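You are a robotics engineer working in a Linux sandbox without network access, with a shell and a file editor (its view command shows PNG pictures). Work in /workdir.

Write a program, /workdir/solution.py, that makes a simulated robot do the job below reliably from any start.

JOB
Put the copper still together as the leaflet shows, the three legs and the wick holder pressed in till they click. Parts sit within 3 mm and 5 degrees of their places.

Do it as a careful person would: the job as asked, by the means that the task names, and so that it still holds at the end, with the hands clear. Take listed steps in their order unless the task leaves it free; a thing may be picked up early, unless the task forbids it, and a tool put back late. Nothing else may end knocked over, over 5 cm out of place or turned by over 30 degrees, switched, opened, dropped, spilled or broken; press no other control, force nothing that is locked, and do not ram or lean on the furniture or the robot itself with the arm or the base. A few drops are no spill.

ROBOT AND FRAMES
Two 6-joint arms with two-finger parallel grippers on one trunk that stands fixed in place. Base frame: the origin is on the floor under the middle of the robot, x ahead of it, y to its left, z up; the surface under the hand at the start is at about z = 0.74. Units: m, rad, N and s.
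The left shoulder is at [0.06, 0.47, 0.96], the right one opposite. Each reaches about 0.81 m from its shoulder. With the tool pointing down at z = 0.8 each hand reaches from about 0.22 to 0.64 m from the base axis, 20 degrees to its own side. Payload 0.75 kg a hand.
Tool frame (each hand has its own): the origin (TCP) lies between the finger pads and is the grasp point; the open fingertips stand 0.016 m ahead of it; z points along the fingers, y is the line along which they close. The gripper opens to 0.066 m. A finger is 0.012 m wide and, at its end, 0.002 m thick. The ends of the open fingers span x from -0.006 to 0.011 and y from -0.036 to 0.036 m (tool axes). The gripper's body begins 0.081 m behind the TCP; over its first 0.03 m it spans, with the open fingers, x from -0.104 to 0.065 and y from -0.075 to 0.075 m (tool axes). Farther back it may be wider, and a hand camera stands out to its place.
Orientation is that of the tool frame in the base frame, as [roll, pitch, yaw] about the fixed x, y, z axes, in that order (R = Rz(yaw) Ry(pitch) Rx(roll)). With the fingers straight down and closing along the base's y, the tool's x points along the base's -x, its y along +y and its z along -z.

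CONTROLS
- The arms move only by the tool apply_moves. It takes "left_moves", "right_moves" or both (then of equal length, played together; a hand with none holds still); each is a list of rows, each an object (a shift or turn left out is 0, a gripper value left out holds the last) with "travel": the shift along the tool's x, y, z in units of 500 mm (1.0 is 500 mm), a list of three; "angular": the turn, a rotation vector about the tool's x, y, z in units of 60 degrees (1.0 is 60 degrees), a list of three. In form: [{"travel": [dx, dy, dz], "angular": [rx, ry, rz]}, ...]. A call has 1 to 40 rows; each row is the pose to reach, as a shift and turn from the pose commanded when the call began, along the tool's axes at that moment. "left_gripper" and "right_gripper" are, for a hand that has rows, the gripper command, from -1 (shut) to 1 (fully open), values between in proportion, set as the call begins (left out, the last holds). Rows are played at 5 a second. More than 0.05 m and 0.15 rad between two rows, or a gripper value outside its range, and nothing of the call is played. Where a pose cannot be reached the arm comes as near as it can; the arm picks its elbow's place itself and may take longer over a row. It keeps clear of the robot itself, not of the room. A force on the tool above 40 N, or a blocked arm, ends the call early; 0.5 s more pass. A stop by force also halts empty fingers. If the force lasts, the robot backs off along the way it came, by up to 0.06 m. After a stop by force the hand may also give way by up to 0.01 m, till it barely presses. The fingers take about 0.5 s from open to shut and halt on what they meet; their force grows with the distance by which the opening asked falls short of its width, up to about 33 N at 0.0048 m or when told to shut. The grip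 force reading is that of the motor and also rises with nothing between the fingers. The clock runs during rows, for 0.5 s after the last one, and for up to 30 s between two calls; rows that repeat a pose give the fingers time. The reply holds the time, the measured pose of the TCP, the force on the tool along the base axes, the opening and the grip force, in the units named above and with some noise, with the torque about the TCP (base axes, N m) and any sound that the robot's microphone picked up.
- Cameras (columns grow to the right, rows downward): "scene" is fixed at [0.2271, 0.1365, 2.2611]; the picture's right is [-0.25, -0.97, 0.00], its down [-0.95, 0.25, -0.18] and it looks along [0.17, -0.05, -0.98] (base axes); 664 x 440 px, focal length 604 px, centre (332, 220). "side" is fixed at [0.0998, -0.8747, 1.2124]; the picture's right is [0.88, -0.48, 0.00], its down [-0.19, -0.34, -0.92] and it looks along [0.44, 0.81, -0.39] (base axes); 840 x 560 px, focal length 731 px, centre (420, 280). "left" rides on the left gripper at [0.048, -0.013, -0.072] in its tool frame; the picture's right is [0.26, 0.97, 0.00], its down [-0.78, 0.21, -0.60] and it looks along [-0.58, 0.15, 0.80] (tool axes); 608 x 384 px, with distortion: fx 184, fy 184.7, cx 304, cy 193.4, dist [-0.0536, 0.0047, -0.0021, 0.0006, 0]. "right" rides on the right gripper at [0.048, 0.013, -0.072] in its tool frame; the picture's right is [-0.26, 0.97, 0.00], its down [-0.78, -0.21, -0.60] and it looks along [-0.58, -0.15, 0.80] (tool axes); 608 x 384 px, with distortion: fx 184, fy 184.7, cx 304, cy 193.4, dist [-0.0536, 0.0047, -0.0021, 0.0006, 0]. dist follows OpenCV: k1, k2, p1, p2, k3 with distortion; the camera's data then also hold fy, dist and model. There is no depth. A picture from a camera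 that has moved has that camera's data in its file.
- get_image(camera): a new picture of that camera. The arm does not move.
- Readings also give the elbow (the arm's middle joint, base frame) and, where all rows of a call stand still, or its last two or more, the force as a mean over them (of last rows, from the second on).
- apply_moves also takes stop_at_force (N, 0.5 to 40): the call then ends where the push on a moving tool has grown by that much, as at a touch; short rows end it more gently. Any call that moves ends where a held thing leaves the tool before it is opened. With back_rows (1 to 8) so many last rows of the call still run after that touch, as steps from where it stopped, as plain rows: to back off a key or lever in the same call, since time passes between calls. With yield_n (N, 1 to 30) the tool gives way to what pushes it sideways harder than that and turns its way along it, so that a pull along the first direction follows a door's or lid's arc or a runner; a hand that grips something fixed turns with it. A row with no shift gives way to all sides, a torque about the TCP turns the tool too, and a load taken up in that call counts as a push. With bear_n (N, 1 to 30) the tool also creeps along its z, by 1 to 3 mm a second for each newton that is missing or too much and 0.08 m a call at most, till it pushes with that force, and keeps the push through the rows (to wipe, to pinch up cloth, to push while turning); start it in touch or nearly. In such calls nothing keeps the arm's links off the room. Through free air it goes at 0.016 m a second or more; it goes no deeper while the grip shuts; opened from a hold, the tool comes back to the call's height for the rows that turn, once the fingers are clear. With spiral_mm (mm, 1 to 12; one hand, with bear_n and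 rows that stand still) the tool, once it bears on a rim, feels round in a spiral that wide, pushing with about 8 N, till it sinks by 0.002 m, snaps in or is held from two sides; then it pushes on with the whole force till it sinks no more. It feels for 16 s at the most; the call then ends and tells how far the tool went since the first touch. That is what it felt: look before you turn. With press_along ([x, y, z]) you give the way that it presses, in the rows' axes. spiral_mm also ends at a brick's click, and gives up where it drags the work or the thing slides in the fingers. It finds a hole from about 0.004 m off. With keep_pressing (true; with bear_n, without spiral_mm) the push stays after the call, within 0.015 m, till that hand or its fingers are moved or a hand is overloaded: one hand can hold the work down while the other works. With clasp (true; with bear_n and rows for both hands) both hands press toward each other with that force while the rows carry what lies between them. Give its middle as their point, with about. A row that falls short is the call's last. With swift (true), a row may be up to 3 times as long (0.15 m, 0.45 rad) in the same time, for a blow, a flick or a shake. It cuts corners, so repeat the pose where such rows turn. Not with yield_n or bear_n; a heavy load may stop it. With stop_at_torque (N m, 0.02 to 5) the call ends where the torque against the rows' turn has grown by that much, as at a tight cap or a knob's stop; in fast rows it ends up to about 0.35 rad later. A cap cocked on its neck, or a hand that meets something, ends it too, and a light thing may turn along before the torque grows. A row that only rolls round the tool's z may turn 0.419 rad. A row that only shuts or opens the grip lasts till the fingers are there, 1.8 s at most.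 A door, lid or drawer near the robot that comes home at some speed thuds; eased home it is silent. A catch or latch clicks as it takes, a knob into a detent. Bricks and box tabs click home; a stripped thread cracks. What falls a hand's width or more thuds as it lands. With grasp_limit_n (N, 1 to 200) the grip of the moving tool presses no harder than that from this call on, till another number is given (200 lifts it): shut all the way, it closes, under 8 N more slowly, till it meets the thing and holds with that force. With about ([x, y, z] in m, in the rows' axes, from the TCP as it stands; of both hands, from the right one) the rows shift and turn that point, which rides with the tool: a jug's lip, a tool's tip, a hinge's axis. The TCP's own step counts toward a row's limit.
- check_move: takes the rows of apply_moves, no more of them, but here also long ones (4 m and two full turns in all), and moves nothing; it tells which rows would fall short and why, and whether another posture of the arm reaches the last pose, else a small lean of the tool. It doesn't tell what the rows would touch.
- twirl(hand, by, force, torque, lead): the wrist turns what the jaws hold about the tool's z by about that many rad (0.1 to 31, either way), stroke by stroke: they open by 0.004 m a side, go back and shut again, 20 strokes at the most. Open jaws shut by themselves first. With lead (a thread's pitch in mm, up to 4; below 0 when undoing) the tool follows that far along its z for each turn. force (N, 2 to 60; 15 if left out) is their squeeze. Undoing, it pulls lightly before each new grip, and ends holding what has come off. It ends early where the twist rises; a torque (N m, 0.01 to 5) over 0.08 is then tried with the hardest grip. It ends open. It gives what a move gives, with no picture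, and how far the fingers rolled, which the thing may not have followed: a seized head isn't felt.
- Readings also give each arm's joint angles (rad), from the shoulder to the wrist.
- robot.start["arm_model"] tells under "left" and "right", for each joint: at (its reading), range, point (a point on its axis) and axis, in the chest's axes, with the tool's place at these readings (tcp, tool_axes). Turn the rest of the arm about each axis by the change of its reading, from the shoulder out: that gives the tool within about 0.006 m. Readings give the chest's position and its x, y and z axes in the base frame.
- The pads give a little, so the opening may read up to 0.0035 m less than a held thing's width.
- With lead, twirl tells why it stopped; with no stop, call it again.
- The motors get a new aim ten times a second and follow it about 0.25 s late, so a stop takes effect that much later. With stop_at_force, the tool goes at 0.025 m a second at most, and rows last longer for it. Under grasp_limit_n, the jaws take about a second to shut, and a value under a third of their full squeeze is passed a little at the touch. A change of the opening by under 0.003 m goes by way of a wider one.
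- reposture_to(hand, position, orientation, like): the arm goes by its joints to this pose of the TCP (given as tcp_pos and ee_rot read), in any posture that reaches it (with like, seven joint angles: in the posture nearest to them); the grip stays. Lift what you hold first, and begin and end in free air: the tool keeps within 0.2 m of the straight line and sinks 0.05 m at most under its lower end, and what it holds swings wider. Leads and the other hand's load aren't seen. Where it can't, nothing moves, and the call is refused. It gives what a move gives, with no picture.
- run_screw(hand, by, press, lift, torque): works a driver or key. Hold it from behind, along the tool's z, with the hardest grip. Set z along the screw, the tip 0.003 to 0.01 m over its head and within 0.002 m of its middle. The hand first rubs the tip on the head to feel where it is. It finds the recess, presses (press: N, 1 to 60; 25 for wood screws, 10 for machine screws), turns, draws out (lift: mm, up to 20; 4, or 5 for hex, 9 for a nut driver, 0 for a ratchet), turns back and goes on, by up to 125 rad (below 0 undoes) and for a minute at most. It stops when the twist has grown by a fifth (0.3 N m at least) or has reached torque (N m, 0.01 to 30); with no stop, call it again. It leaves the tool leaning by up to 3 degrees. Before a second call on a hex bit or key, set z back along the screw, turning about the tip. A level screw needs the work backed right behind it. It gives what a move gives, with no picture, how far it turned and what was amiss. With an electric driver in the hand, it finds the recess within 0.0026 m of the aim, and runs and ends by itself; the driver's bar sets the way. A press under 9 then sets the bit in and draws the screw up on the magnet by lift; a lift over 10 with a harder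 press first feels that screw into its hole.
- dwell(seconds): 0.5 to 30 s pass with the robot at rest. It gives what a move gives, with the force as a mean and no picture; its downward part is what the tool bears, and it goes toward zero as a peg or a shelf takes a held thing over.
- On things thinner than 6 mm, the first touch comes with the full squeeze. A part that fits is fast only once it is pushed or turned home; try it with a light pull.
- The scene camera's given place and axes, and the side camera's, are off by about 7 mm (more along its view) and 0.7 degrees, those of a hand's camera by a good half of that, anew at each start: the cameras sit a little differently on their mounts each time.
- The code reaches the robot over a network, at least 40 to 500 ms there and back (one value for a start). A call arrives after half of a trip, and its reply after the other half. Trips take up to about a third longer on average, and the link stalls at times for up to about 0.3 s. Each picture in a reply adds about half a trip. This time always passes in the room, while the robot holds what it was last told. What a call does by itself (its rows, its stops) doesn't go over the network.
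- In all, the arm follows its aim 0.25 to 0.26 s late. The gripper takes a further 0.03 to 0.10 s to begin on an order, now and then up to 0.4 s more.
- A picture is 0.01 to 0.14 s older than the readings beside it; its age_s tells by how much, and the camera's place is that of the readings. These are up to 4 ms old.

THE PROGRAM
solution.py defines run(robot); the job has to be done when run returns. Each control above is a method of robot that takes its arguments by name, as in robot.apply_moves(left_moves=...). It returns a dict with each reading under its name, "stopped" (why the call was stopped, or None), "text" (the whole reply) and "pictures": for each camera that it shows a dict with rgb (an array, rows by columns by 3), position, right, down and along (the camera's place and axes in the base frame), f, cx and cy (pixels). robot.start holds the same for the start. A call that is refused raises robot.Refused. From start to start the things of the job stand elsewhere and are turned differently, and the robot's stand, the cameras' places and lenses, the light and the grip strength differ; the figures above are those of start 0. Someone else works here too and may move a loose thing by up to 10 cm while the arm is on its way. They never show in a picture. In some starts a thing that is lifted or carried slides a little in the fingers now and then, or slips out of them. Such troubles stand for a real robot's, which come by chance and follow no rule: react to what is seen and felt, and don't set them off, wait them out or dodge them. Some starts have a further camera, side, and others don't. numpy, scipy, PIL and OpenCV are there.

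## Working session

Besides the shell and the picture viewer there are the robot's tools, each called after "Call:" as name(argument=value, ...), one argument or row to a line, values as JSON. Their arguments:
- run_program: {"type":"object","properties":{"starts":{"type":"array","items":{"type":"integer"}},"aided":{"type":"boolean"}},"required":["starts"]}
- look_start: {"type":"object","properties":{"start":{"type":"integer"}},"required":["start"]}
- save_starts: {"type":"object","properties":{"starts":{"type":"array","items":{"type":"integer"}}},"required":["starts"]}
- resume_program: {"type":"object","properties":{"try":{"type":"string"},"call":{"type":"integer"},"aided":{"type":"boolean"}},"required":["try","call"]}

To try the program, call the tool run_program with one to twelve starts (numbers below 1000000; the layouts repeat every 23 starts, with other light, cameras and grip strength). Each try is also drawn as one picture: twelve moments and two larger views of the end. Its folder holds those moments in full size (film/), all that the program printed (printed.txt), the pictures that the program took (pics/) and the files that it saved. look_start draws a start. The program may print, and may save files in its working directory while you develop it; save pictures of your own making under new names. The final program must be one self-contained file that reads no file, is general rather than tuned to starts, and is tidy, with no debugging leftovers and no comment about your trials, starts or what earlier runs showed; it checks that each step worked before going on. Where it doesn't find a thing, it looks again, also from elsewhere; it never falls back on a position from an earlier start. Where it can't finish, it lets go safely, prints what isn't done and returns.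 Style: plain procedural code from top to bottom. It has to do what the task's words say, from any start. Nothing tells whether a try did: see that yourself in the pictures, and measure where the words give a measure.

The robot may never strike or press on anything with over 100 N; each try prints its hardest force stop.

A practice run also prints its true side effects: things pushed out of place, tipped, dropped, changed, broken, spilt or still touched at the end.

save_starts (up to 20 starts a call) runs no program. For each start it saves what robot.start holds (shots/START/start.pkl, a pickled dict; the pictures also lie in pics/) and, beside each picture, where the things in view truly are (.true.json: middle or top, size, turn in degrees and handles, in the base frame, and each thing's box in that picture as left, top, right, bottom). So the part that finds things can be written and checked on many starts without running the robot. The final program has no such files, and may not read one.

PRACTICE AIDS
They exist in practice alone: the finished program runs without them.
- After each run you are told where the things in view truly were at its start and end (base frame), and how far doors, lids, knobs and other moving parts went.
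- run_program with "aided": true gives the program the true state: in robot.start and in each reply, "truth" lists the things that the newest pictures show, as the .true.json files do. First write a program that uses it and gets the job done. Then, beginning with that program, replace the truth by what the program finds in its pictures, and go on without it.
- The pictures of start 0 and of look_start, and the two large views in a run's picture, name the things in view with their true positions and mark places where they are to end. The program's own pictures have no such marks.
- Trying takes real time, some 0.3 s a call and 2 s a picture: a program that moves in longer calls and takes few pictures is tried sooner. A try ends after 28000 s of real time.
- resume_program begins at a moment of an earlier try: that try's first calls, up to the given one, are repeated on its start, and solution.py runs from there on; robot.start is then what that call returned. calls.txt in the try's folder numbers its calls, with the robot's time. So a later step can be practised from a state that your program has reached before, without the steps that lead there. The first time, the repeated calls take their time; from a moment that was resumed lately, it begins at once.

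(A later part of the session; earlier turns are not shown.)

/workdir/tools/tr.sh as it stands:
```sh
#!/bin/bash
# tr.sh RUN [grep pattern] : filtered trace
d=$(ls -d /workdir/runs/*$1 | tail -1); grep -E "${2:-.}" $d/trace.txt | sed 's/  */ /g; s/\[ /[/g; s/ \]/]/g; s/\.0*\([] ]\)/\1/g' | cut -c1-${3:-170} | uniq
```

Call:
run_program(
  starts=[109,110,111,112,113,114,122,127],
  aided=true,
)

```text
start 109: the program ran to its end; ended at 1241 s after 665 calls; force stops 0; side effects: none; picture: runs/024_start109/film.png
truly, at the start (base frame, m): still base middle [0.407, 0.17, 0.827], turned -43.0 degrees; spirit burner middle [0.528, 0.592, 0.764], turned 74.0 degrees; pot ring middle [0.375, 0.512, 0.759], turned -90.0 degrees; copper pot middle [0.37, 0.383, 0.783], turned -90.0 degrees; herb grid middle [0.532, 0.487, 0.761], turned 157.0 degrees; herb column middle [0.49, 0.375, 0.771], turned -90.0 degrees; onion head middle [0.427, -0.205, 0.774], turned -173.0 degrees; catch bottle middle [0.598, -0.288, 0.778], turned 18.0 degrees; porcelain funnel middle [0.492, -0.301, 0.766], turned 122.0 degrees; cooler bracket middle [0.346, -0.08, 0.764], turned 3.0 degrees; cooling pot middle [0.301, -0.278, 0.787], turned -85.0 degrees; cooling coil middle [0.531, -0.031, 0.788], turned -36.0 degrees; swan neck pipe middle [0.579, -0.173, 0.787], turned -83.0 degrees; thermometer middle [0.667, 0.56, 0.751], turned -25.0 degrees; wick holder middle [0.621, 0.403, 0.762], turned 141.0 degrees; stand leg middle [0.59, 0.545, 0.793], turned -90.0 degrees
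truly, at the end (base frame, m): still base middle [0.407, 0.17, 0.827], turned -43.0 degrees; spirit burner middle [0.357, 0.212, 0.777], turned -9.0 degrees; pot ring middle [0.358, 0.212, 0.833], turned -163.0 degrees; copper pot middle [0.358, 0.212, 0.862], turned -113.0 degrees; herb grid middle [0.359, 0.213, 0.894], turned 94.0 degrees; herb column middle [0.358, 0.212, 0.91], turned -112.0 degrees; onion head middle [0.358, 0.212, 0.95], turned -45.0 degrees; catch bottle middle [0.462, 0.113, 0.788], turned -15.0 degrees; porcelain funnel middle [0.461, 0.113, 0.822], turned 69.0 degrees; cooler bracket middle [0.472, 0.123, 0.896], turned -43.0 degrees; cooling pot middle [0.463, 0.114, 0.884], turned 43.0 degrees; cooling coil middle [0.463, 0.114, 0.903], turned -39.0 degrees; swan neck pipe middle [0.41, 0.162, 0.973], turned -43.0 degrees; thermometer middle [0.357, 0.212, 1.007], turned -78.0 degrees; wick holder middle [0.357, 0.211, 0.802], turned 117.0 degrees; stand leg middle [0.37, 0.17, 0.796], turned -154.0 degrees
calls 665 pics 287 cpu 248 wall 1610 mem 421

start 110: the program ran to its end; ended at 346 s after 152 calls; force stops 0; side effects: none; picture: runs/024_start110/film.png
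truly, at the start (base frame, m): still base middle [0.582, 0.093, 0.827], turned -89.0 degrees; spirit burner middle [0.435, 0.237, 0.759], turned 16.0 degrees; pot ring middle [0.425, 0.462, 0.759], turned -90.0 degrees; copper pot middle [0.554, 0.446, 0.783], turned 33.0 degrees; herb grid middle [0.447, 0.122, 0.753], turned 178.0 degrees; herb column middle [0.765, 0.389, 0.763], turned 12.0 degrees; onion head middle [0.426, 0.02, 0.766], turned 118.0 degrees; catch bottle middle [0.402, -0.221, 0.778], turned 119.0 degrees; porcelain funnel middle [0.492, -0.314, 0.766], turned -9.0 degrees; cooler bracket middle [0.373, -0.14, 0.763], turned -89.0 degrees; cooling pot middle [0.705, -0.162, 0.779], turned -3.0 degrees; cooling coil middle [0.53, -0.216, 0.792], turned 64.0 degrees; swan neck pipe middle [0.645, -0.205, 0.787], turned -90.0 degrees; thermometer middle [0.383, 0.111, 0.751], turned 84.0 degrees; wick holder middle [0.331, 0.328, 0.754], turned -66.0 degrees; stand leg middle [0.64, 0.495, 0.793], turned -90.0 degrees
truly, at the end (base frame, m): still base middle [0.628, 0.078, 0.827], turned -88.0 degrees; spirit burner middle [0.371, -0.034, 0.759], turned 25.0 degrees; pot ring middle [0.425, 0.462, 0.759], turned -90.0 degrees; copper pot middle [0.554, 0.446, 0.783], turned 33.0 degrees; herb grid middle [0.447, 0.122, 0.753], turned 178.0 degrees; herb column middle [0.765, 0.389, 0.763], turned 12.0 degrees; onion head middle [0.426, 0.02, 0.766], turned 118.0 degrees; catch bottle middle [0.402, -0.221, 0.778], turned 119.0 degrees; porcelain funnel middle [0.492, -0.314, 0.766], turned -9.0 degrees; cooler bracket middle [0.373, -0.14, 0.763], turned -89.0 degrees; cooling pot middle [0.705, -0.162, 0.779], turned -3.0 degrees; cooling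 coil middle [0.53, -0.216, 0.792], turned 64.0 degrees; swan neck pipe middle [0.645, -0.205, 0.787], turned -90.0 degrees; thermometer middle [0.383, 0.111, 0.751], turned 84.0 degrees; wick holder middle [0.371, -0.034, 0.784], turned 23.0 degrees; stand leg middle [0.64, 0.495, 0.793], turned -90.0 degrees
Not in place: burner, wick holder, first leg, second leg, third leg, ring, pot, grid, column, onion head, bottle, funnel, bracket, cooling pot, coil, pipe, thermometer
calls 152 pics 65 cpu 117 wall 556 mem 357

start 111: the program ran to its end; ended at 1465 s after 714 calls; force stops 0; side effects: none; picture: runs/024_start111/film.png
truly, at the start (base frame, m): still base middle [0.534, 0.035, 0.827], turned -96.0 degrees; spirit burner middle [0.512, 0.477, 0.767], turned 43.0 degrees; pot ring middle [0.383, 0.43, 0.759], turned -93.0 degrees; copper pot middle [0.31, 0.302, 0.783], turned 164.0 degrees; herb grid middle [0.472, 0.277, 0.761], turned 44.0 degrees; herb column middle [0.395, 0.144, 0.763], turned -81.0 degrees; onion head middle [0.319, 0.052, 0.766], turned -65.0 degrees; catch bottle middle [0.659, -0.192, 0.77], turned 14.0 degrees; porcelain funnel middle [0.38, -0.297, 0.766], turned 153.0 degrees; cooler bracket middle [0.37, -0.071, 0.755], turned -57.0 degrees; cooling pot middle [0.508, -0.276, 0.787], turned -173.0 degrees; cooling coil middle [0.327, -0.396, 0.789], turned -41.0 degrees; swan neck pipe middle [0.595, -0.255, 0.787], turned -90.0 degrees; thermometer middle [0.573, 0.226, 0.752], turned -176.0 degrees; wick holder middle [0.676, 0.331, 0.754], turned 167.0 degrees; stand leg middle [0.599, 0.45, 0.793], turned -93.0 degrees
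truly, at the end (base frame, m): still base middle [0.58, 0.025, 0.827], turned -95.0 degrees; spirit burner middle [0.581, 0.09, 0.777], turned 27.0 degrees; pot ring middle [0.582, 0.089, 0.833], turned 25.0 degrees; copper pot middle [0.583, 0.089, 0.862], turned -170.0 degrees; herb grid middle [0.583, 0.089, 0.894], turned 151.0 degrees; herb column middle [0.583, 0.089, 0.91], turned -45.0 degrees; onion head middle [0.583, 0.09, 0.95], turned -12.0 degrees; catch bottle middle [0.569, -0.054, 0.788], turned 29.0 degrees; porcelain funnel middle [0.568, -0.055, 0.822], turned 98.0 degrees; cooler bracket middle [0.582, -0.056, 0.896], turned -95.0 degrees; cooling pot middle [0.57, -0.055, 0.884], turned -144.0 degrees; cooling coil middle [0.57, -0.054, 0.903], turned 84.0 degrees; swan neck pipe middle [0.577, 0.018, 0.973], turned -96.0 degrees; thermometer middle [0.583, 0.089, 1.007], turned -85.0 degrees; wick holder middle [0.581, 0.09, 0.802], turned 91.0 degrees; stand leg middle [0.556, 0.054, 0.796], turned -133.0 degrees
calls 714 pics 300 cpu 275 wall 1821 mem 382

start 112: the program ran to its end; ended at 1182 s after 699 calls; force stops 0; side effects: none; picture: runs/024_start112/film.png
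truly, at the start (base frame, m): still base middle [0.521, 0.116, 0.827], turned -102.0 degrees; spirit burner middle [0.749, 0.398, 0.759], turned 121.0 degrees; pot ring middle [0.391, 0.482, 0.759], turned -91.0 degrees; copper pot middle [0.33, 0.084, 0.775], turned -22.0 degrees; herb grid middle [0.351, 0.2, 0.753], turned 41.0 degrees; herb column middle [0.509, 0.396, 0.771], turned -83.0 degrees; onion head middle [0.349, -0.278, 0.774], turned -99.0 degrees; catch bottle middle [0.312, -0.037, 0.77], turned 110.0 degrees; porcelain funnel middle [0.367, -0.205, 0.766], turned 109.0 degrees; cooler bracket middle [0.389, -0.12, 0.763], turned 88.0 degrees; cooling pot middle [0.5, -0.2, 0.787], turned 167.0 degrees; cooling coil middle [0.391, -0.425, 0.784], turned 135.0 degrees; swan neck pipe middle [0.601, -0.204, 0.787], turned -91.0 degrees; thermometer middle [0.381, 0.282, 0.755], turned 1.0 degrees; wick holder middle [0.473, 0.336, 0.762], turned -84.0 degrees; stand leg middle [0.606, 0.512, 0.793], turned -91.0 degrees
truly, at the end (base frame, m): still base middle [0.521, 0.116, 0.827], turned -102.0 degrees; spirit burner middle [0.531, 0.18, 0.777], turned 120.0 degrees; pot ring middle [0.531, 0.18, 0.833], turned -102.0 degrees; copper pot middle [0.532, 0.18, 0.862], turned 0.0 degrees; herb column middle [0.532, 0.18, 0.91], turned -107.0 degrees; onion head middle [0.532, 0.181, 0.95], turned -81.0 degrees; catch bottle middle [0.5, 0.039, 0.788], turned 130.0 degrees; porcelain funnel middle [0.502, 0.038, 0.822], turned -132.0 degrees; cooler bracket middle [0.514, 0.036, 0.896], turned -102.0 degrees; cooling pot middle [0.502, 0.038, 0.884], turned -125.0 degrees; cooling coil middle [0.502, 0.039, 0.903], turned -48.0 degrees;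 swan neck pipe middle [0.517, 0.11, 0.973], turned -102.0 degrees; thermometer middle [0.532, 0.181, 1.007], turned 114.0 degrees; wick holder middle [0.53, 0.18, 0.802], turned -147.0 degrees; stand leg middle [0.501, 0.148, 0.796], turned -83.0 degrees; stand leg middle [0.516, 0.222, 0.796], turned -72.0 degrees
calls 699 pics 296 cpu 249 wall 1602 mem 395

start 113: the program ran to its end; ended at 1121 s after 745 calls; force stops 0; side effects: none; picture: runs/024_start113/film.png
truly, at the start (base frame, m): still base middle [0.399, 0.002, 0.827], turned -7.0 degrees; spirit burner middle [0.439, 0.259, 0.767], turned -138.0 degrees; pot ring middle [0.317, 0.312, 0.759], turned -91.0 degrees; copper pot middle [0.326, 0.186, 0.783], turned 82.0 degrees; herb grid middle [0.444, 0.163, 0.761], turned -52.0 degrees; herb column middle [0.701, 0.387, 0.763], turned -65.0 degrees; onion head middle [0.471, -0.296, 0.774], turned -68.0 degrees; catch bottle middle [0.281, -0.117, 0.77], turned -98.0 degrees; porcelain funnel middle [0.543, -0.132, 0.758], turned 147.0 degrees; cooler bracket middle [0.384, -0.491, 0.755], turned 116.0 degrees; cooling pot middle [0.354, -0.142, 0.779], turned 180.0 degrees; cooling coil middle [0.316, -0.311, 0.792], turned 99.0 degrees; swan neck pipe middle [0.541, -0.3, 0.787], turned -89.0 degrees; thermometer middle [0.594, 0.242, 0.751], turned 127.0 degrees; wick holder middle [0.346, 0.458, 0.754], turned 24.0 degrees; stand leg middle [0.532, 0.341, 0.793], turned -91.0 degrees
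truly, at the end (base frame, m): still base middle [0.399, 0.002, 0.827], turned -7.0 degrees; spirit burner middle [0.334, 0.005, 0.777], turned -164.0 degrees; pot ring middle [0.335, 0.006, 0.833], turned -127.0 degrees; copper pot middle [0.336, 0.005, 0.862], turned 75.0 degrees; herb grid middle [0.336, 0.005, 0.894], turned -94.0 degrees; herb column middle [0.336, 0.005, 0.91], turned -113.0 degrees; onion head middle [0.336, 0.005, 0.95], turned -26.0 degrees; catch bottle middle [0.479, -0.011, 0.788], turned -94.0 degrees; porcelain funnel middle [0.48, -0.011, 0.822], turned 170.0 degrees; cooler bracket middle [0.48, 0.002, 0.896], turned -7.0 degrees; cooling pot middle [0.479, -0.01, 0.884], turned 152.0 degrees; cooling coil middle [0.48, -0.01, 0.903], turned -19.0 degrees; swan neck pipe middle [0.408, -0.003, 0.973], turned -6.0 degrees; thermometer middle [0.336, 0.005, 1.007], turned 70.0 degrees; wick holder middle [0.334, 0.005, 0.803], turned -33.0 degrees; stand leg middle [0.369, -0.021, 0.796], turned -129.0 degrees
calls 745 pics 321 cpu 259 wall 1578 mem 420

start 114: the program ran to its end; ended at 1015 s after 645 calls; force stops 0; side effects: none; picture: runs/024_start114/film.png
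truly, at the start (base frame, m): still base middle [0.549, 0.046, 0.827], turned -91.0 degrees; spirit burner middle [0.548, 0.499, 0.763], turned -154.0 degrees; pot ring middle [0.425, 0.412, 0.759], turned -90.0 degrees; copper pot middle [0.553, 0.342, 0.783], turned -154.0 degrees; herb grid middle [0.733, 0.319, 0.753], turned -157.0 degrees; herb column middle [0.392, 0.117, 0.763], turned -66.0 degrees; onion head middle [0.423, -0.075, 0.766], turned -14.0 degrees; catch bottle middle [0.346, -0.036, 0.77], turned 153.0 degrees; porcelain funnel middle [0.376, -0.349, 0.766], turned -95.0 degrees; cooler bracket middle [0.366, -0.178, 0.763], turned -2.0 degrees; cooling pot middle [0.562, -0.148, 0.787], turned -6.0 degrees; cooling coil middle [0.623, -0.449, 0.784], turned -40.0 degrees; swan neck pipe middle [0.645, -0.255, 0.787], turned -90.0 degrees; thermometer middle [0.511, 0.219, 0.751], turned 51.0 degrees; wick holder middle [0.43, 0.304, 0.762], turned -136.0 degrees; stand leg middle [0.64, 0.445, 0.793], turned -90.0 degrees
truly, at the end (base frame, m): still base middle [0.549, 0.047, 0.827], turned -91.0 degrees; spirit burner middle [0.547, 0.112, 0.777], turned 125.0 degrees; pot ring middle [0.547, 0.112, 0.833], turned -91.0 degrees; copper pot middle [0.547, 0.111, 0.862], turned -175.0 degrees; herb grid middle [0.548, 0.111, 0.894], turned -139.0 degrees; herb column middle [0.548, 0.111, 0.91], turned -56.0 degrees; onion head middle [0.547, 0.111, 0.95], turned 5.0 degrees; catch bottle middle [0.543, -0.033, 0.788], turned 123.0 degrees; porcelain funnel middle [0.544, -0.033, 0.822], turned -27.0 degrees; cooler bracket middle [0.557, -0.034, 0.896], turned -91.0 degrees; cooling pot middle [0.544, -0.033, 0.884], turned -16.0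 degrees; cooling coil middle [0.543, -0.033, 0.903], turned 19.0 degrees; swan neck pipe middle [0.545, 0.039, 0.973], turned -92.0 degrees; thermometer middle [0.548, 0.111, 1.007], turned 29.0 degrees; wick holder middle [0.547, 0.112, 0.802], turned -158.0 degrees; stand leg middle [0.524, 0.074, 0.796], turned -132.0 degrees
calls 645 pics 272 cpu 230 wall 1390 mem 387

start 122: the program ran to its end; ended at 1519 s after 604 calls; force stops 1, the hardest at 49 N; side effects: none; picture: runs/024_start122/film.png
truly, at the start (base frame, m): still base middle [0.522, -0.07, 0.827], turned -88.0 degrees; spirit burner middle [0.496, 0.294, 0.767], turned 117.0 degrees; pot ring middle [0.381, 0.323, 0.759], turned -92.0 degrees; copper pot middle [0.365, 0.039, 0.775], turned -146.0 degrees; herb grid middle [0.695, 0.365, 0.753], turned -68.0 degrees; herb column middle [0.335, -0.094, 0.763], turned -105.0 degrees; onion head middle [0.413, -0.543, 0.766], turned 173.0 degrees; catch bottle middle [0.358, -0.379, 0.778], turned 167.0 degrees; porcelain funnel middle [0.539, -0.311, 0.766], turned 177.0 degrees; cooler bracket middle [0.294, -0.266, 0.761], turned 24.0 degrees; cooling pot middle [0.519, -0.512, 0.779], turned 63.0 degrees; cooling coil middle [0.394, -0.18, 0.784], turned -88.0 degrees; swan neck pipe middle [0.595, -0.355, 0.787], turned -90.0 degrees; thermometer middle [0.518, 0.111, 0.751], turned 29.0 degrees; wick holder middle [0.658, 0.245, 0.751], turned -163.0 degrees; stand leg middle [0.597, 0.35, 0.793], turned -92.0 degrees
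truly, at the end (base frame, m): still base middle [0.522, -0.07, 0.827], turned -88.0 degrees; spirit burner middle [0.517, -0.004, 0.777], turned -124.0 degrees; pot ring middle [0.381, 0.323, 0.759], turned -92.0 degrees; copper pot middle [0.363, 0.045, 0.775], turned -147.0 degrees; herb grid middle [0.695, 0.365, 0.753], turned -68.0 degrees; herb column middle [0.335, -0.094, 0.763], turned -105.0 degrees; onion head middle [0.413, -0.543, 0.766], turned 173.0 degrees; catch bottle middle [0.358, -0.379, 0.778], turned 167.0 degrees; porcelain funnel middle [0.539, -0.311, 0.766], turned 177.0 degrees; cooler bracket middle [0.294, -0.266, 0.761], turned 24.0 degrees; cooling pot middle [0.519, -0.512, 0.779], turned 63.0 degrees; cooling coil middle [0.394, -0.18, 0.784], turned -88.0 degrees; swan neck pipe middle [0.595, -0.355, 0.787], turned -90.0 degrees; thermometer middle [0.518, 0.111, 0.751], turned 29.0 degrees; wick holder middle [0.517, -0.004, 0.802], turned 109.0 degrees; stand leg middle [0.597, 0.35, 0.793], turned -92.0 degrees
Not in place: wick holder, first leg, second leg, third leg, ring, pot, grid, column, onion head, bottle, funnel, bracket, cooling pot, coil, pipe, thermometer
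calls 604 pics 255 cpu 514 wall 1827 mem 408

start 127: the program ran to its end; ended at 1586 s after 772 calls; force stops 0; side effects: none; picture: runs/024_start127/film.png
truly, at the start (base frame, m): still base middle [0.457, -0.006, 0.827], turned 42.0 degrees; spirit burner middle [0.493, 0.425, 0.767], turned 71.0 degrees; pot ring middle [0.375, 0.362, 0.759], turned -90.0 degrees; copper pot middle [0.32, 0.216, 0.783], turned -67.0 degrees; herb grid middle [0.753, 0.388, 0.753], turned 60.0 degrees; herb column middle [0.532, 0.199, 0.771], turned 8.0 degrees; onion head middle [0.325, -0.396, 0.774], turned -94.0 degrees; catch bottle middle [0.656, -0.248, 0.77], turned 135.0 degrees; porcelain funnel middle [0.534, -0.482, 0.758], turned -113.0 degrees; cooler bracket middle [0.315, -0.255, 0.766], turned 82.0 degrees; cooling pot middle [0.448, -0.457, 0.779], turned 173.0 degrees; cooling coil middle [0.518, -0.266, 0.792], turned -93.0 degrees; swan neck pipe middle [0.595, -0.305, 0.787], turned -90.0 degrees; thermometer middle [0.689, 0.283, 0.751], turned -163.0 degrees; wick holder middle [0.644, 0.196, 0.751], turned -35.0 degrees; stand leg middle [0.59, 0.395, 0.793], turned -90.0 degrees
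truly, at the end (base frame, m): still base middle [0.457, -0.006, 0.827], turned 42.0 degrees; spirit burner middle [0.411, -0.052, 0.777], turned 3.0 degrees; pot ring middle [0.412, -0.052, 0.833], turned 162.0 degrees; copper pot middle [0.413, -0.052, 0.862], turned -95.0 degrees; herb grid middle [0.414, -0.052, 0.894], turned -18.0 degrees; herb column middle [0.413, -0.052, 0.91], turned -11.0 degrees; onion head middle [0.414, -0.052, 0.95], turned -62.0 degrees; catch bottle middle [0.519, 0.044, 0.788], turned -152.0 degrees; porcelain funnel middle [0.518, 0.043, 0.822], turned -131.0 degrees; cooler bracket middle [0.511, 0.054, 0.896], turned 42.0 degrees; cooling pot middle [0.519, 0.045, 0.884], turned -8.0 degrees; cooling coil middle [0.52, 0.046, 0.903], turned -123.0 degrees; swan neck pipe middle [0.467, -0.004, 0.973], turned 42.0 degrees; thermometer middle [0.414, -0.053, 1.007], turned 150.0 degrees; wick holder middle [0.412, -0.052, 0.802], turned -166.0 degrees; stand leg middle [0.454, -0.043, 0.796], turned -139.0 degrees
calls 772 pics 308 cpu 445 wall 2083 mem 362
```

```bash
cd /workdir; tools/tr.sh 024_start110 "." 170 | sed -n '1,200p' | grep -v "recognise [a-z ]* [0-9][0-9]* 0\.[4-9]" | head -110
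```

```text
[34 p16 76s] gauge left 190.82 {'base': 0.63, 'left tray': 0.57, 'right tray': 0.57}
[34 p16 76s] gauge right 165.07 {'base': 0.6, 'left tray': 0.53, 'right tray': 0.6}
[34 p16 76s] STEP burner
[34 p16 76s] plan burner left -2.84 False
[38 p17 116s] pick burner 0.61 [14.6 4.5 42.6 -6.8 -8.7 -0.1]
[40 p18 118s] pick burner 0.61 [9.9 -1.2 24 0.1 8.8 -2.5]
[42 p19 121s] pick burner 0.58 [0.3 -0.2 0.3 5.6 3.8 -1.1]
[44 p19 124s] shut 46.2 32.8
[46 p20 126s] lifted 46.2 0.54 [-0.4 0 -0.1 5 -0.8 -1.6]
[50 p22 136s] check 0.5 0.66 0.66 [1.5 1.1 22.9 8.5 5.7 -0]
[53 p24 139s] check 0.5 0.65 0.65 [0.7 -0.2 10 -0.2 -2.9 0]
[54 p24 141s] down [0.2 -0.4 2.5 -2.7 -2.6 -0] [0.3 24 1.3 -3.8 3 0.4] [2.7, -1.7, 1.4]
[55 p24 143s] down [-0 -1.1 -0.3 -4.8 -2.9 0] [2.1 26.9 -6.4 -3.1 1.9 3.3] [-6.8, 4.9, 4.9]
[57 p26 143s] check 0.49 0.66 0.66 [0.1 -1.2 -0.2 -7.5 -2.8 -0]
[62 p28 148s] check 0.6 0.66 0.66 [0.1 -1 -0.6 1.6 1.9 0]
[62 p28 148s] PLACED burner 1.02 -0.55 0.14 [-64.2 -3.4 16.2] [-64.2 -3.4 16.2]
[62 p28 148s] STEP wick holder
[62 p28 148s] plan wick holder left -4.13 False
[66 p29 162s] pick wick holder 0.68 [-24.6 0.7 47 -3.6 22.7 -1.7]
[68 p30 165s] pick wick holder 0.63 [-14.4 -0.3 21.1 2.9 -2.9 1.2]
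[70 p31 167s] pick wick holder 0.54 [-0.7 0.1 -0.2 0.2 -0.4 0.2]
[72 p31 170s] shut 22.4 32.6
[74 p32 172s] lifted 22.4 0.52 [0.1 0 0.3 -3.5 1.3 -2.2]
[78 p34 185s] wider burner 0.47 0.46 -0.1
[78 p34 185s] wider wick holder 0.44 0.44 0.05
[78 p34 185s] check 0.44 0.47 0.66 [0.8 1.8 22.7 12.6 -8.6 0]
[81 p36 190s] wider burner 0.44 0.44 0.3
[81 p36 190s] check 0.46 0.44 0.65 [-2.3 -1 13.6 -6.8 5.2 -0]
[84 p38 193s] check 0.43 0.42 0.66 [0.7 0.9 10.7 2.1 -2.5 -0]
[85 p38 195s] down [-0.5 0.1 6.8 -0 1.3 -0] [1.3 27.9 -2.8 -3.9 -6.8 7.7] [-13.2, 6.2, 4.1]
[86 p38 196s] down [-1.8 -1.1 5.9 -4.7 9.2 -0] [1.2 31.4 5.8 0.2 -2.5 5.1] [-6.6, 3.4, 7.8]
[87 p38 198s] down [-2.1 -1.3 5.7 -4.4 11.1 0] [-0.5 31.7 7.2 7.3 -2 2] [2.2, -0.3, 8.8]
[89 p40 198s] wider burner 0.31 0.37 3.55
[89 p40 198s] check 0.42 0.31 0.66 [-1.5 -1.2 5.8 -8.6 12.2 -0]
[90 p40 201s] push 6 [-1.0, -0.2, 10.3] [0.6 39.6 8.3 15.6 3.5 -1]
[92 p42 201s] check 0.42 0.41 0.65 [0.1 -0.1 3.2 -8.2 4 -0]
[93 p42 203s] REPLY ['heard: snap']
[93 p42 203s] push 10 [0.4, -2.4, 10.2] [1.8 45.1 23 25.8 7.3 5.5]
[95 p44 203s] check 0.41 0.44 0.65 [0.1 0.2 0.5 -12 0.4 0]
[100 p46 208s] wider burner 0.33 0.33 0.3
[100 p46 208s] wider wick holder 0.24 0.53 18.25
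[100 p46 208s] check 0.53 0.31 0.65 [-0.1 0.6 4.5 -189.9 109.1 0]
[100 p46 208s] PLACED wick holder 0.59 4.45 12.55 [-64.7 -3.7 50.6] [-0.6 0 34.5]
[100 p46 208s] STEP wick holder
[100 p46 208s] plan wick holder left -3.55 False
[104 p47 227s] pick wick holder 0.58 [32.9 -0.6 42.2 -2.4 10.9 -0.6]
[106 p48 229s] pick wick holder 0.52 [15.8 -1.8 21.2 3.4 8.8 -1.5]
[108 p49 231s] pick wick holder 0.55 [0 -0 -0.2 0.7 1.8 -1.7]
[110 p49 234s] shut 22.3 32.8
[112 p50 236s] lifted 22.3 0.51 [-0.3 0.1 -0 -1.9 2.6 0.9]
[116 p52 246s] wider burner 0.15 0.16 1.46
[116 p52 246s] check 0.45 0.15 0.65 [-1.8 -0.5 29.3 -2.5 -2.4 -0]
[124 p55 263s] wider wick holder 0.22 0.49 9.89
[126 p55 268s] down [-2.8 -1.4 27 -11.8 19.5 0] [-1.8 -5.5 -2.4 3.3 19.4 -3.9] [9.1, -9.8, 12.9]
[127 p55 270s] down [-2.8 -1.3 26.7 -9.2 17.5 -0] [1.3 32.1 -10.1 2.6 16.3 -2.4] [-1.1, 4.3, 25]
[129 p55 273s] REPLY ["left hand out of reach, approached as far as the arm can: row 1 (row 1: the arm can't take that pose from this posture; short by 0 m and 0.07 rad)"
[131 p56 275s] wider wick holder 0.26 0.54 8.3
[131 p56 275s] review burner 2
[133 p57 281s] wider burner 0.11 0.11 -0.08
[135 p58 286s] wider burner 0.11 0.12 0.56
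[138 p59 297s] examine burner 4.17 [309.5 -377 761] 1
[144 p62 312s] recognise burner -7 0.24
[144 p62 312s] examine burner 2.59 [371.5 -32.2 777.2] 1
[150 p65 329s] STEP burner
[150 p65 329s] plan burner left -inf False
[150 p65 329s] STEP burner
[150 p65 329s] plan burner left -inf False
[150 p65 329s] STEP burner
[150 p65 329s] plan burner left -inf False
[150 p65 329s] STEP burner
[150 p65 329s] plan burner left -inf False
[150 p65 329s] STEP burner
[150 p65 329s] plan burner left -inf False
[150 p65 329s] STEP burner
[150 p65 329s] plan burner left -inf False
[150 p65 329s] STEP burner
[150 p65 329s] plan burner left -inf False
[150 p65 329s] STEP burner
[150 p65 329s] plan burner left -inf False
```

```bash
cd /workdir; tools/tr.sh 024_start122 "STEP|plan|shut|PLACED|REPLY|review|examine|push|no room|askew" 170 | head -120
```

```text
[34 p16 83s] examine wick holder 24.78 [650.8 237.9 759.2] 15
[40 p19 130s] examine third leg 19.34 [599.7 303.5 749.7] 15
[46 p22 150s] STEP burner
[46 p22 150s] plan burner left -3.04 False
[60 p25 176s] shut 46.5 33.3
[76 p32 201s] push 5 [2.1, -2.5, 6.8] [0.3 35.7 9.7 -0.2 9.6 1.6]
[90 p40 213s] push 5 [-3.1, 2.8, 5.2] [-0.8 36.5 4.3 3.7 10.2 -10.6]
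[97 p44 219s] PLACED burner 1.25 0.34 0.64 [-65.8 -4.9 17.1] [-65.8 -4.9 17.1]
[97 p44 219s] STEP wick holder
[97 p44 219s] plan wick holder left -inf False
[97 p44 219s] plan first leg left -8.66 [0 0 100 34.6 16.3 74.8]
[107 p47 248s] shut 14.6 32.7
[121 p52 268s] STEP wick holder
[121 p52 268s] plan wick holder left -66.51 [38.3 -66.3 -64.3 31.3 -2.3 76]
[135 p57 316s] shut 22.4 32.9
[137 p57 319s] STEP wick holder
[137 p57 319s] plan wick holder left -68 [38.3 -66.3 -64.3 31.3 -2.3 76]
[140 p58 352s] review wick holder 2
[147 p61 373s] examine wick holder 3.46 [671.2 253.6 740.1] 1
[153 p64 389s] STEP wick holder
[153 p64 389s] plan wick holder left -inf False
[153 p64 389s] plan third leg left -8.49 [0 0 100 31.8 -3.3 74]
[163 p67 420s] shut 14.4 32.9
[177 p72 443s] STEP wick holder
[177 p72 443s] plan wick holder left -71.45 [-66.3 -38.3 -64.3 43.6 9.9 76]
[191 p77 494s] shut 22.5 32.8
[207 p82 519s] STEP wick holder
[207 p82 519s] plan wick holder left -14.64 [0 100 0 45.5 21.2 76]
[216 p85 561s] shut 22.2 32.6
[230 p90 585s] STEP wick holder
[230 p90 585s] plan wick holder left -6.08 False
[239 p93 603s] shut 22.3 32.9
[257 p102 635s] no room to place
[272 p106 661s] review pot 3
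[274 p107 666s] review burner 6
[282 p110 694s] examine burner 7.11 [224.4 102.8 764.3] 1
[288 p113 710s] examine burner 4.84 [234.2 164.8 776.7] 1
[294 p116 724s] examine burner 2.02 [387.8 1 746.1] 1
[313 p125 795s] examine burner 13.47 [384.4 4.4 763.8] 7
[319 p128 810s] review wick holder 3
[325 p131 826s] examine wick holder 2.64 [433.4 -61 760.4] 1
[331 p134 844s] STEP burner
[331 p134 844s] plan burner right -6.8 False
[343 p138 865s] shut 21.2 32.8
[362 p147 896s] PLACED burner 0.55 -0.27 0.14 [-65.5 -4 16.5] [-65.5 -4 16.5]
[362 p147 896s] STEP wick holder
[362 p147 896s] plan wick holder right -14.13 [-38.9 67.4 62.7 39 -31.5 75.2]
[374 p151 949s] shut 5.5 33.0
[390 p156 978s] review wick holder 2
[392 p157 985s] STEP wick holder
[392 p157 985s] plan wick holder right -4.66 False
[402 p160 1003s] shut 22.3 32.7
[432 p176 1047s] REPLY ['heard: snap']
[436 p178 1054s] REPLY ['stopped in row 6 (right hand): the force on the tool passed its limit at 49 N (the readings are from after the stop); the commanded pose is now t
[440 p179 1059s] review burner 3
[447 p182 1085s] examine burner 6.92 [224.6 102.8 764.3] 1
[453 p185 1100s] examine burner 4.3 [237.2 164.5 776.9] 1
[474 p195 1152s] examine burner 25.15 [406.9 -33.3 739.1] 8
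[480 p198 1170s] STEP burner
[480 p198 1170s] plan burner right -2.94 False
[490 p201 1194s] shut 46.8 33.2
[514 p214 1230s] PLACED burner 0.65 -0.12 0.32 [-65.5 -3.6 16.7] [-65.5 -3.6 16.7]
[514 p214 1230s] review wick holder 6
[521 p217 1255s] examine wick holder 0.23 [550.3 -178.7 774.5] 1
[557 p234 1353s] askew wick holder -6.62 [572.5 -156.4 784.3]
[560 p235 1380s] examine wick holder 0.3 [550.5 -179.4 774.6] 1
[581 p245 1437s] examine wick holder 0.02 [602.4 -212.1 752.4] 8
[602 p255 1492s] askew wick holder -6.82 [572.7 -156.3 784.3]
```

```bash
cd /workdir; wc -l src/*; cat src/h_job.py
```

```text
   294 src/a_geom.py
   103 src/b_shapes.py
   159 src/c_model.py
   196 src/d_fit.py
   268 src/e_find.py
   450 src/f_plan.py
   367 src/g_move.py
   295 src/h_job.py
  2132 total


# ---------------------------------------------------------------- taking a part

def pick(robot, name, plan):
    """Takes a part as planned, from where it rests or from the other hand, and lifts it."""
    hand, G, width = plan['hand'], plan['grip'], plan['width']
    giver = PARENT[name] in HANDS and PARENT[name]

    def above(rise):
        T = squared(world(name)) @ G
        T[:3, 3] = apply(world(name), apply(G, PINCH)) - T[:3, :3] @ PINCH + rise * way_out(T)
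        return T

    def miss():
        return twist_of(frame(-PINCH) @ inv(world(hand)) @ above(0) @ frame(PINCH))

    over, down = reach(hand, above(0.05)), reach(hand, above(0))
    opening = opening_at(hand, down, name, width)
    grip(robot, hand, opening)
    if not giver:
        go(robot, other(hand), HOME[other(hand)])
    if not (go(robot, hand, over) if giver else travel(robot, hand, over, down)) or name not in POSE:
        return False
    if PARENT[name] == 'base':
        hand_over(name, None)
    doubt(name, 1, 1.5)
    match = look(robot, [hand], [name], 3).get(name, 0)
    trace('pick', name, match, miss() * 1000)
    if match < 0.3:
        MISSES[name] = 2
        return False
    down = reach(hand, above(0))
    if not allowed(down, 0.012) or clearance(heights([name]), hand, down[None], hand_skin(opening))[0] < -0.001:
        return False
    glide(robot, hand, above(0.024))
    for attempt in range(4):
        match = look(robot, [hand], [name]).get(name, 0)
        if name not in POSE:
            return False
        trace('pick', name, match, miss() * 1000)
        if attempt == 3 or np.all(np.abs(miss()[:3]) < [1.3 * MM, 1.3 * MM, 1.6 * MM]):
            break
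        glide(robot, hand, above(0))
    in_hand = frame(PINCH) @ screw(miss() * [1, 0, 1, 0, 1, 0]) @ frame(-PINCH) @ inv(G)
    reply = grip(robot, hand, 0)
    trace('shut', OPENING[hand] * 1000, reply[hand + '_grip_force'])
    if abs(OPENING[hand] - width + 0.0012) > 0.004:
        GRIPS[name][2][GRIPS[name][1] == width] += 3  # other places to pinch it now come first
        grip(robot, hand, opening)
        withdraw(robot, hand)
        if name in POSE:
            doubt(name, 2, 4)
        return False
    enter(name, in_hand, 1, 2, hand)
    CLICKED.discard(name)
    if giver:
        grip(robot, giver, openings(OPENING[giver])[0])
        withdraw(robot, giver)
        go(robot, giver, HOME[giver])
    else:
        withdraw(robot, hand)
    if held(hand):
        match = look(robot, [hand], [name], 3).get(name, 0)
        trace('lifted', OPENING[hand] * 1000, match, twist_of(frame(-PINCH) @ POSE[name] @ inv(in_hand) @ frame(PINCH)) * 1000)
    return held(hand) == name


# ---------------------------------------------------------------- putting it down

def watch(robot, name, feet, postures):
    """Brings the free hand where it sees a part's feet from the side while the other works there in some postures."""
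    hand, point = PARENT[name], feet.mean(0)
    free = other(hand)
    q, eyes, merit = lookouts(free, point, (0.13, 0.16, 0.2, 0.25, 0.32), (45, 58, 70), heights((), hand, [JOINTS[hand], *postures]))
    if len(q):
        bodies = [(SOLIDS[thing], world(thing)) for thing in things() if thing not in (name, STEPS[name][0])]
        bodies += arm_bodies(hand, {hand: postures[0]}, OPENING[hand]).values()
        own = world(hand + ' eye', {hand: postures[0]})[:3, 3]
        merit += 5 * visible(bodies, np.resize(feet, (6, 3)) + 0.012 * np.array([Z, 2 * Z, X + Z, Z - X, Y + Z, Z - Y]), eyes)
        merit += 2 * np.sin(angle(eyes - point, own - point)) - 14 * np.linalg.norm(eyes - feet[:, None], axis=2).max(0)
    return any(go(robot, free, q[k]) for k in np.argsort(-merit)[:3])


def offset(name, goal, up=0):
    """How far a part's feet, or points up from them, are beside and above their places at a goal, and how far it leans."""
    goal = nearest_turn(name, goal)
    gap = apply(world(name), FEET[name] + up) - apply(goal, FEET[name] + up)
    return np.linalg.norm(gap[:, :2], axis=1).max(), gap[:, 2].max(), angle(world(name)[:3, 2], goal[:3, 2])


def nearest_turn(name, goal):
    """The goal, turned about its axis as the part is, as far as that makes no difference."""
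    if name in ROUND:
        return frame(goal[:3, 3], swing(world(name)[:3, 2], goal[:3, 2]) @ world(name)[:3, :3])
    return max(goal @ likenesses(name), key=lambda T: T[:3, 0] @ world(name)[:3, 0])


def bring(robot, hand, name, goal, height, **options):
    """Takes the held part to that height above a goal."""
    if not held(hand):
        return dict(stopped='nothing held', text='')
    return glide(robot, hand, frame(Z * height) @ nearest_turn(name, goal) @ inv(POSE[name]), **options)


def lower(robot, hand, name, goal):
    """Lowers the held part in steps until it is down at the goal or two steps in a row fall short."""
    stalls = 0
    while held(hand) and name not in CLICKED and stalls < 2 and (height := offset(name, goal)[1]) > 0.0005:
        step = min(height + 0.002, 0.011 if 0.015 < height < STEPS[name][2] * MM - 0.003 else 0.007)
        reply = bring(robot, hand, name, goal, height - step, step=0.004, touching=True)
        trace('down', name in POSE and twist_of(inv(nearest_turn(name, goal)) @ world(name)) * 1000, (AIM[hand] - JOINTS[hand]) * 1000, reply.get(hand + '_wrist_force'))
        stalls = stalls + 1 if held(hand) and height - offset(name, goal)[1] < 0.3 * step else 0


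def carry(robot, hand, name, goal, depth):
    """Takes the held part to hover over a goal, with the free hand watching if it is to go in somewhere.
    Gives the cameras to look with, or nothing if it failed."""
    turns = likenesses(name)
    if name in ROUND and goal[2, 2] < 0.99:
        turns = about(2, np.arange(72) * 5 * DEG)
    T = goal @ turns @ inv(POSE[name])
    merit = grip_merits(hand, T, OPENING[hand], heights(), depth + 0.022)
    if not np.isfinite(merit.max()):
        trace('no room to place')
        return []
    rises = depth + 0.022, depth + 0.004, 0, 0.055
    postures = reach(hand, np.array([frame(Z * rise) @ T[merit.argmax()] for rise in rises]))
    postures = postures[allowed(postures)]
    if not travel(robot, hand, *postures) or not held(hand):
        return []
    return [hand] + [other(hand)] * (depth > 0 and watch(robot, name, apply(goal, FEET[name]) + Z * depth, postures[1:]))


def let_go(robot, hand, name, parent):
    """Eases off, opens the fingers and draws back."""
    follow(robot, hand, [JOINTS[hand]], touching=True)
    if held(hand):
        hand_over(name, parent)
        doubt(name, 1, 2)
    grip(robot, hand, opening_at(hand, JOINTS[hand], name, OPENING[hand] + 0.0012))
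    withdraw(robot, hand, 0.045)


def put_by(robot, hand, name, pose):
    """Sets the held part down on a free spot."""
    if carry(robot, hand, name, pose, 0):
        doubt(name, 1, 3)
        for height in (0.012, 0.007, 0.005):
            look(robot, [hand], [name], 3)
            bring(robot, hand, name, pose, height)
        lower(robot, hand, name, frame(-Z * 0.002) @ pose)
        let_go(robot, hand, name, None)
        if name in POSE and look(robot, [hand], [name], 4).get(name, 0) < 0.36:
            MISSES[name] = 2


def gauge(robot, cameras, name, tries=1):
    """Looks at a part and its seat. Gives its offset from there, endless if either is lost."""
    support = STEPS[name][0]
    if name in POSE:
        doubt(name, 0.4, 1)
        doubt('base', (0.3, 0.3, 0), (0, 0, 0.1))
        if support != 'base':
            doubt(support, (0.3, 0.3, 0), 0.2)
        match = look(robot, cameras, dict.fromkeys(['base', support, name]), tries)
        trace('check', *[round(match.get(n, -1), 2) for n in (name, support, 'base')], twist_of(inv(nearest_turn(name, seat(name))) @ world(name)) * 1000)
    lost = name not in POSE or any(MISSES.get(thing, 0) > 1 for thing in ('base', support, name))
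    return (np.inf,) * 3 if lost else offset(name, seat(name))


def fit_in(robot, hand, name):
    """Puts the held part on its seat and lets go; it stays in the hand if it won't go in."""
    depth = STEPS[name][2] * MM
    cameras = carry(robot, hand, name, seat(name), depth)
    if not cameras:
        return
    doubt(name, 1, 3)
    beside, height, _ = gauge(robot, cameras, name, 4)
    for attempt in range(6):
        for near in np.array([1.1, 1.2, 1.5, 1.8]) * MM:
            if beside == np.inf or beside < near and height < depth + 0.013 or height < depth - 0.003:
                break
            bring(robot, hand, name, seat(name), max(depth + 0.005, height - 0.012))
            beside, height, _ = gauge(robot, cameras, name)
        if beside == np.inf:
            break
        lower(robot, hand, name, frame(level(attempt * 2.4) * MM * (attempt > 1)) @ seat(name))
        beside, height, _ = gauge(robot, cameras, name)
        for force in (6, 10, 14, 18) if name in CLICKING else (5,):
            if beside < 0.002 and name not in CLICKED and (height > 0.0015 or name in CLICKING):
                reply = push(robot, hand, world(name)[:3, 3], force)
                trace('push', force, reply[hand + '_wrist_force'], (AIM[hand] - JOINTS[hand]) * 1000)
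                beside, height, _ = gauge(robot, cameras, name)
        if name in CLICKED or height < (0.0015 if attempt < 2 else 0.003 if attempt < 4 else depth - 0.004):
            let_go(robot, hand, name, 'base')
            if name in CLICKED and name in POSE:
                enter(name, inv(world('base')) @ nearest_turn(name, seat(name)), 0.5, 1, 'base')
            beside, height, lean = gauge(robot, cameras, name, 4)
            trace('PLACED', name, beside * 1000, height * 1000, lean / DEG, name in POSE and twist_of(inv(world('base')) @ world(name))[:3] * 1000, name in POSE and twist_of(inv(world(STEPS[name][0])) @ world(name))[:3] * 1000)
            return
        if beside < np.inf:
            bring(robot, hand, name, seat(name), height + 0.002 if height < depth - 0.005 else depth + 0.004)
            beside, height, _ = gauge(robot, cameras, name)
    if held(hand):
        withdraw(robot, hand, max(0.01, depth + 0.02 - offset(name, seat(name))[1]))


# ---------------------------------------------------------------- the job

def seated(name):
    """Whether a part sits as the leaflet shows. One whose click wasn't heard must be right down after the hardest push."""
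    if name not in POSE or PARENT[name] in HANDS or MISSES.get(name, 0) > 1:
        return False
    beside, height, lean = offset(name, seat(name), MIDDLE[name] * (name in ROUND))
    return beside < 0.0035 and height < (0.0013 if name in CLICKING and name not in CLICKED else 0.003) and lean < 5 * DEG


def set_down(robot, hand, steady=True):
    """Puts by whatever a hand still holds."""
    name = held(hand)
    for pose in resting_poses(name, heights(), steady=steady) if name else ():
        if held(hand):
            put_by(robot, hand, name, pose)


def advance(robot, name):
    """One move toward seating a part: clearing the way, putting it by or holding it out for a better grip, or seating it."""
    plan = plan_carry(name)
    if plan is None and PARENT[name] in HANDS:
        fit_in(robot, PARENT[name], name)
    elif plan is None:
        for blocker in in_the_way(name):
            if plan is None and (plan := plan_carry(blocker, [centre(name), seat(name)[:3, 3]])):
                name = blocker
    if plan and pick(robot, name, plan):
        if plan['halfway'] is None:
            fit_in(robot, plan['hand'], name)
        elif not plan.get('held_out'):
            put_by(robot, plan['hand'], name, plan['halfway'])
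        elif carry(robot, plan['hand'], name, frame(-0.022 * Z) @ plan['halfway'], 0):
            return
    for hand in HANDS:
        set_down(robot, hand)
    if plan and name not in POSE:
        withdraw(robot, plan['hand'])
        grip(robot, plan['hand'], 0.066)
    review(robot)


def inspect(robot):
    """Looks the whole still over from several sides."""
    for name in DONE:
        doubt(name, 0.7, 1)
    for hand, top, middle in (('left', 'onion head', 'burner'), ('right', 'coil', 'bottle')):
        for name in (middle, top):
            if name in POSE and look_at(robot, hand, centre(name), (0.2, 0.25, 0.3), (50, 60, 70)):
                look(robot, [hand], tries=3)
        travel(robot, hand, HOME[hand])
    review(robot)
    for name in STEPS:
        trace('FINAL', name, name in DONE and np.array(offset(name, seat(name))) * [1000, 1000, 57.3], MISSES.get(name), USUAL.get(name))


def assemble(robot):
    """Works through the steps in their order, with a limited number of moves for each."""
    moves = dict.fromkeys(STEPS, 0)
    while 'base' in POSE and (name := next((name for name in STEPS if name not in DONE), None)) and moves[name] < 10:
        moves[name] += 1
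        if seated(name):
            hand_over(name, 'base')
            DONE.add(name)
            if len(DONE) == len(STEPS):
                inspect(robot)
        elif name in POSE:
            trace('STEP', name)
            advance(robot, name)
        elif not find(robot, name):
            moves[name] += 5


def run(robot):
    begin(robot)
    survey(robot)
    assemble(robot)
    finish(robot)


def finish(robot):
    """Leaves the hands empty and clear, and tells what isn't done."""
    for hand in HANDS:
        set_down(robot, hand, steady=False)
        travel(robot, hand, HOME[hand])
    if left := [name for name in STEPS if name not in DONE]:
        print('Not in place:', ', '.join(left))
```

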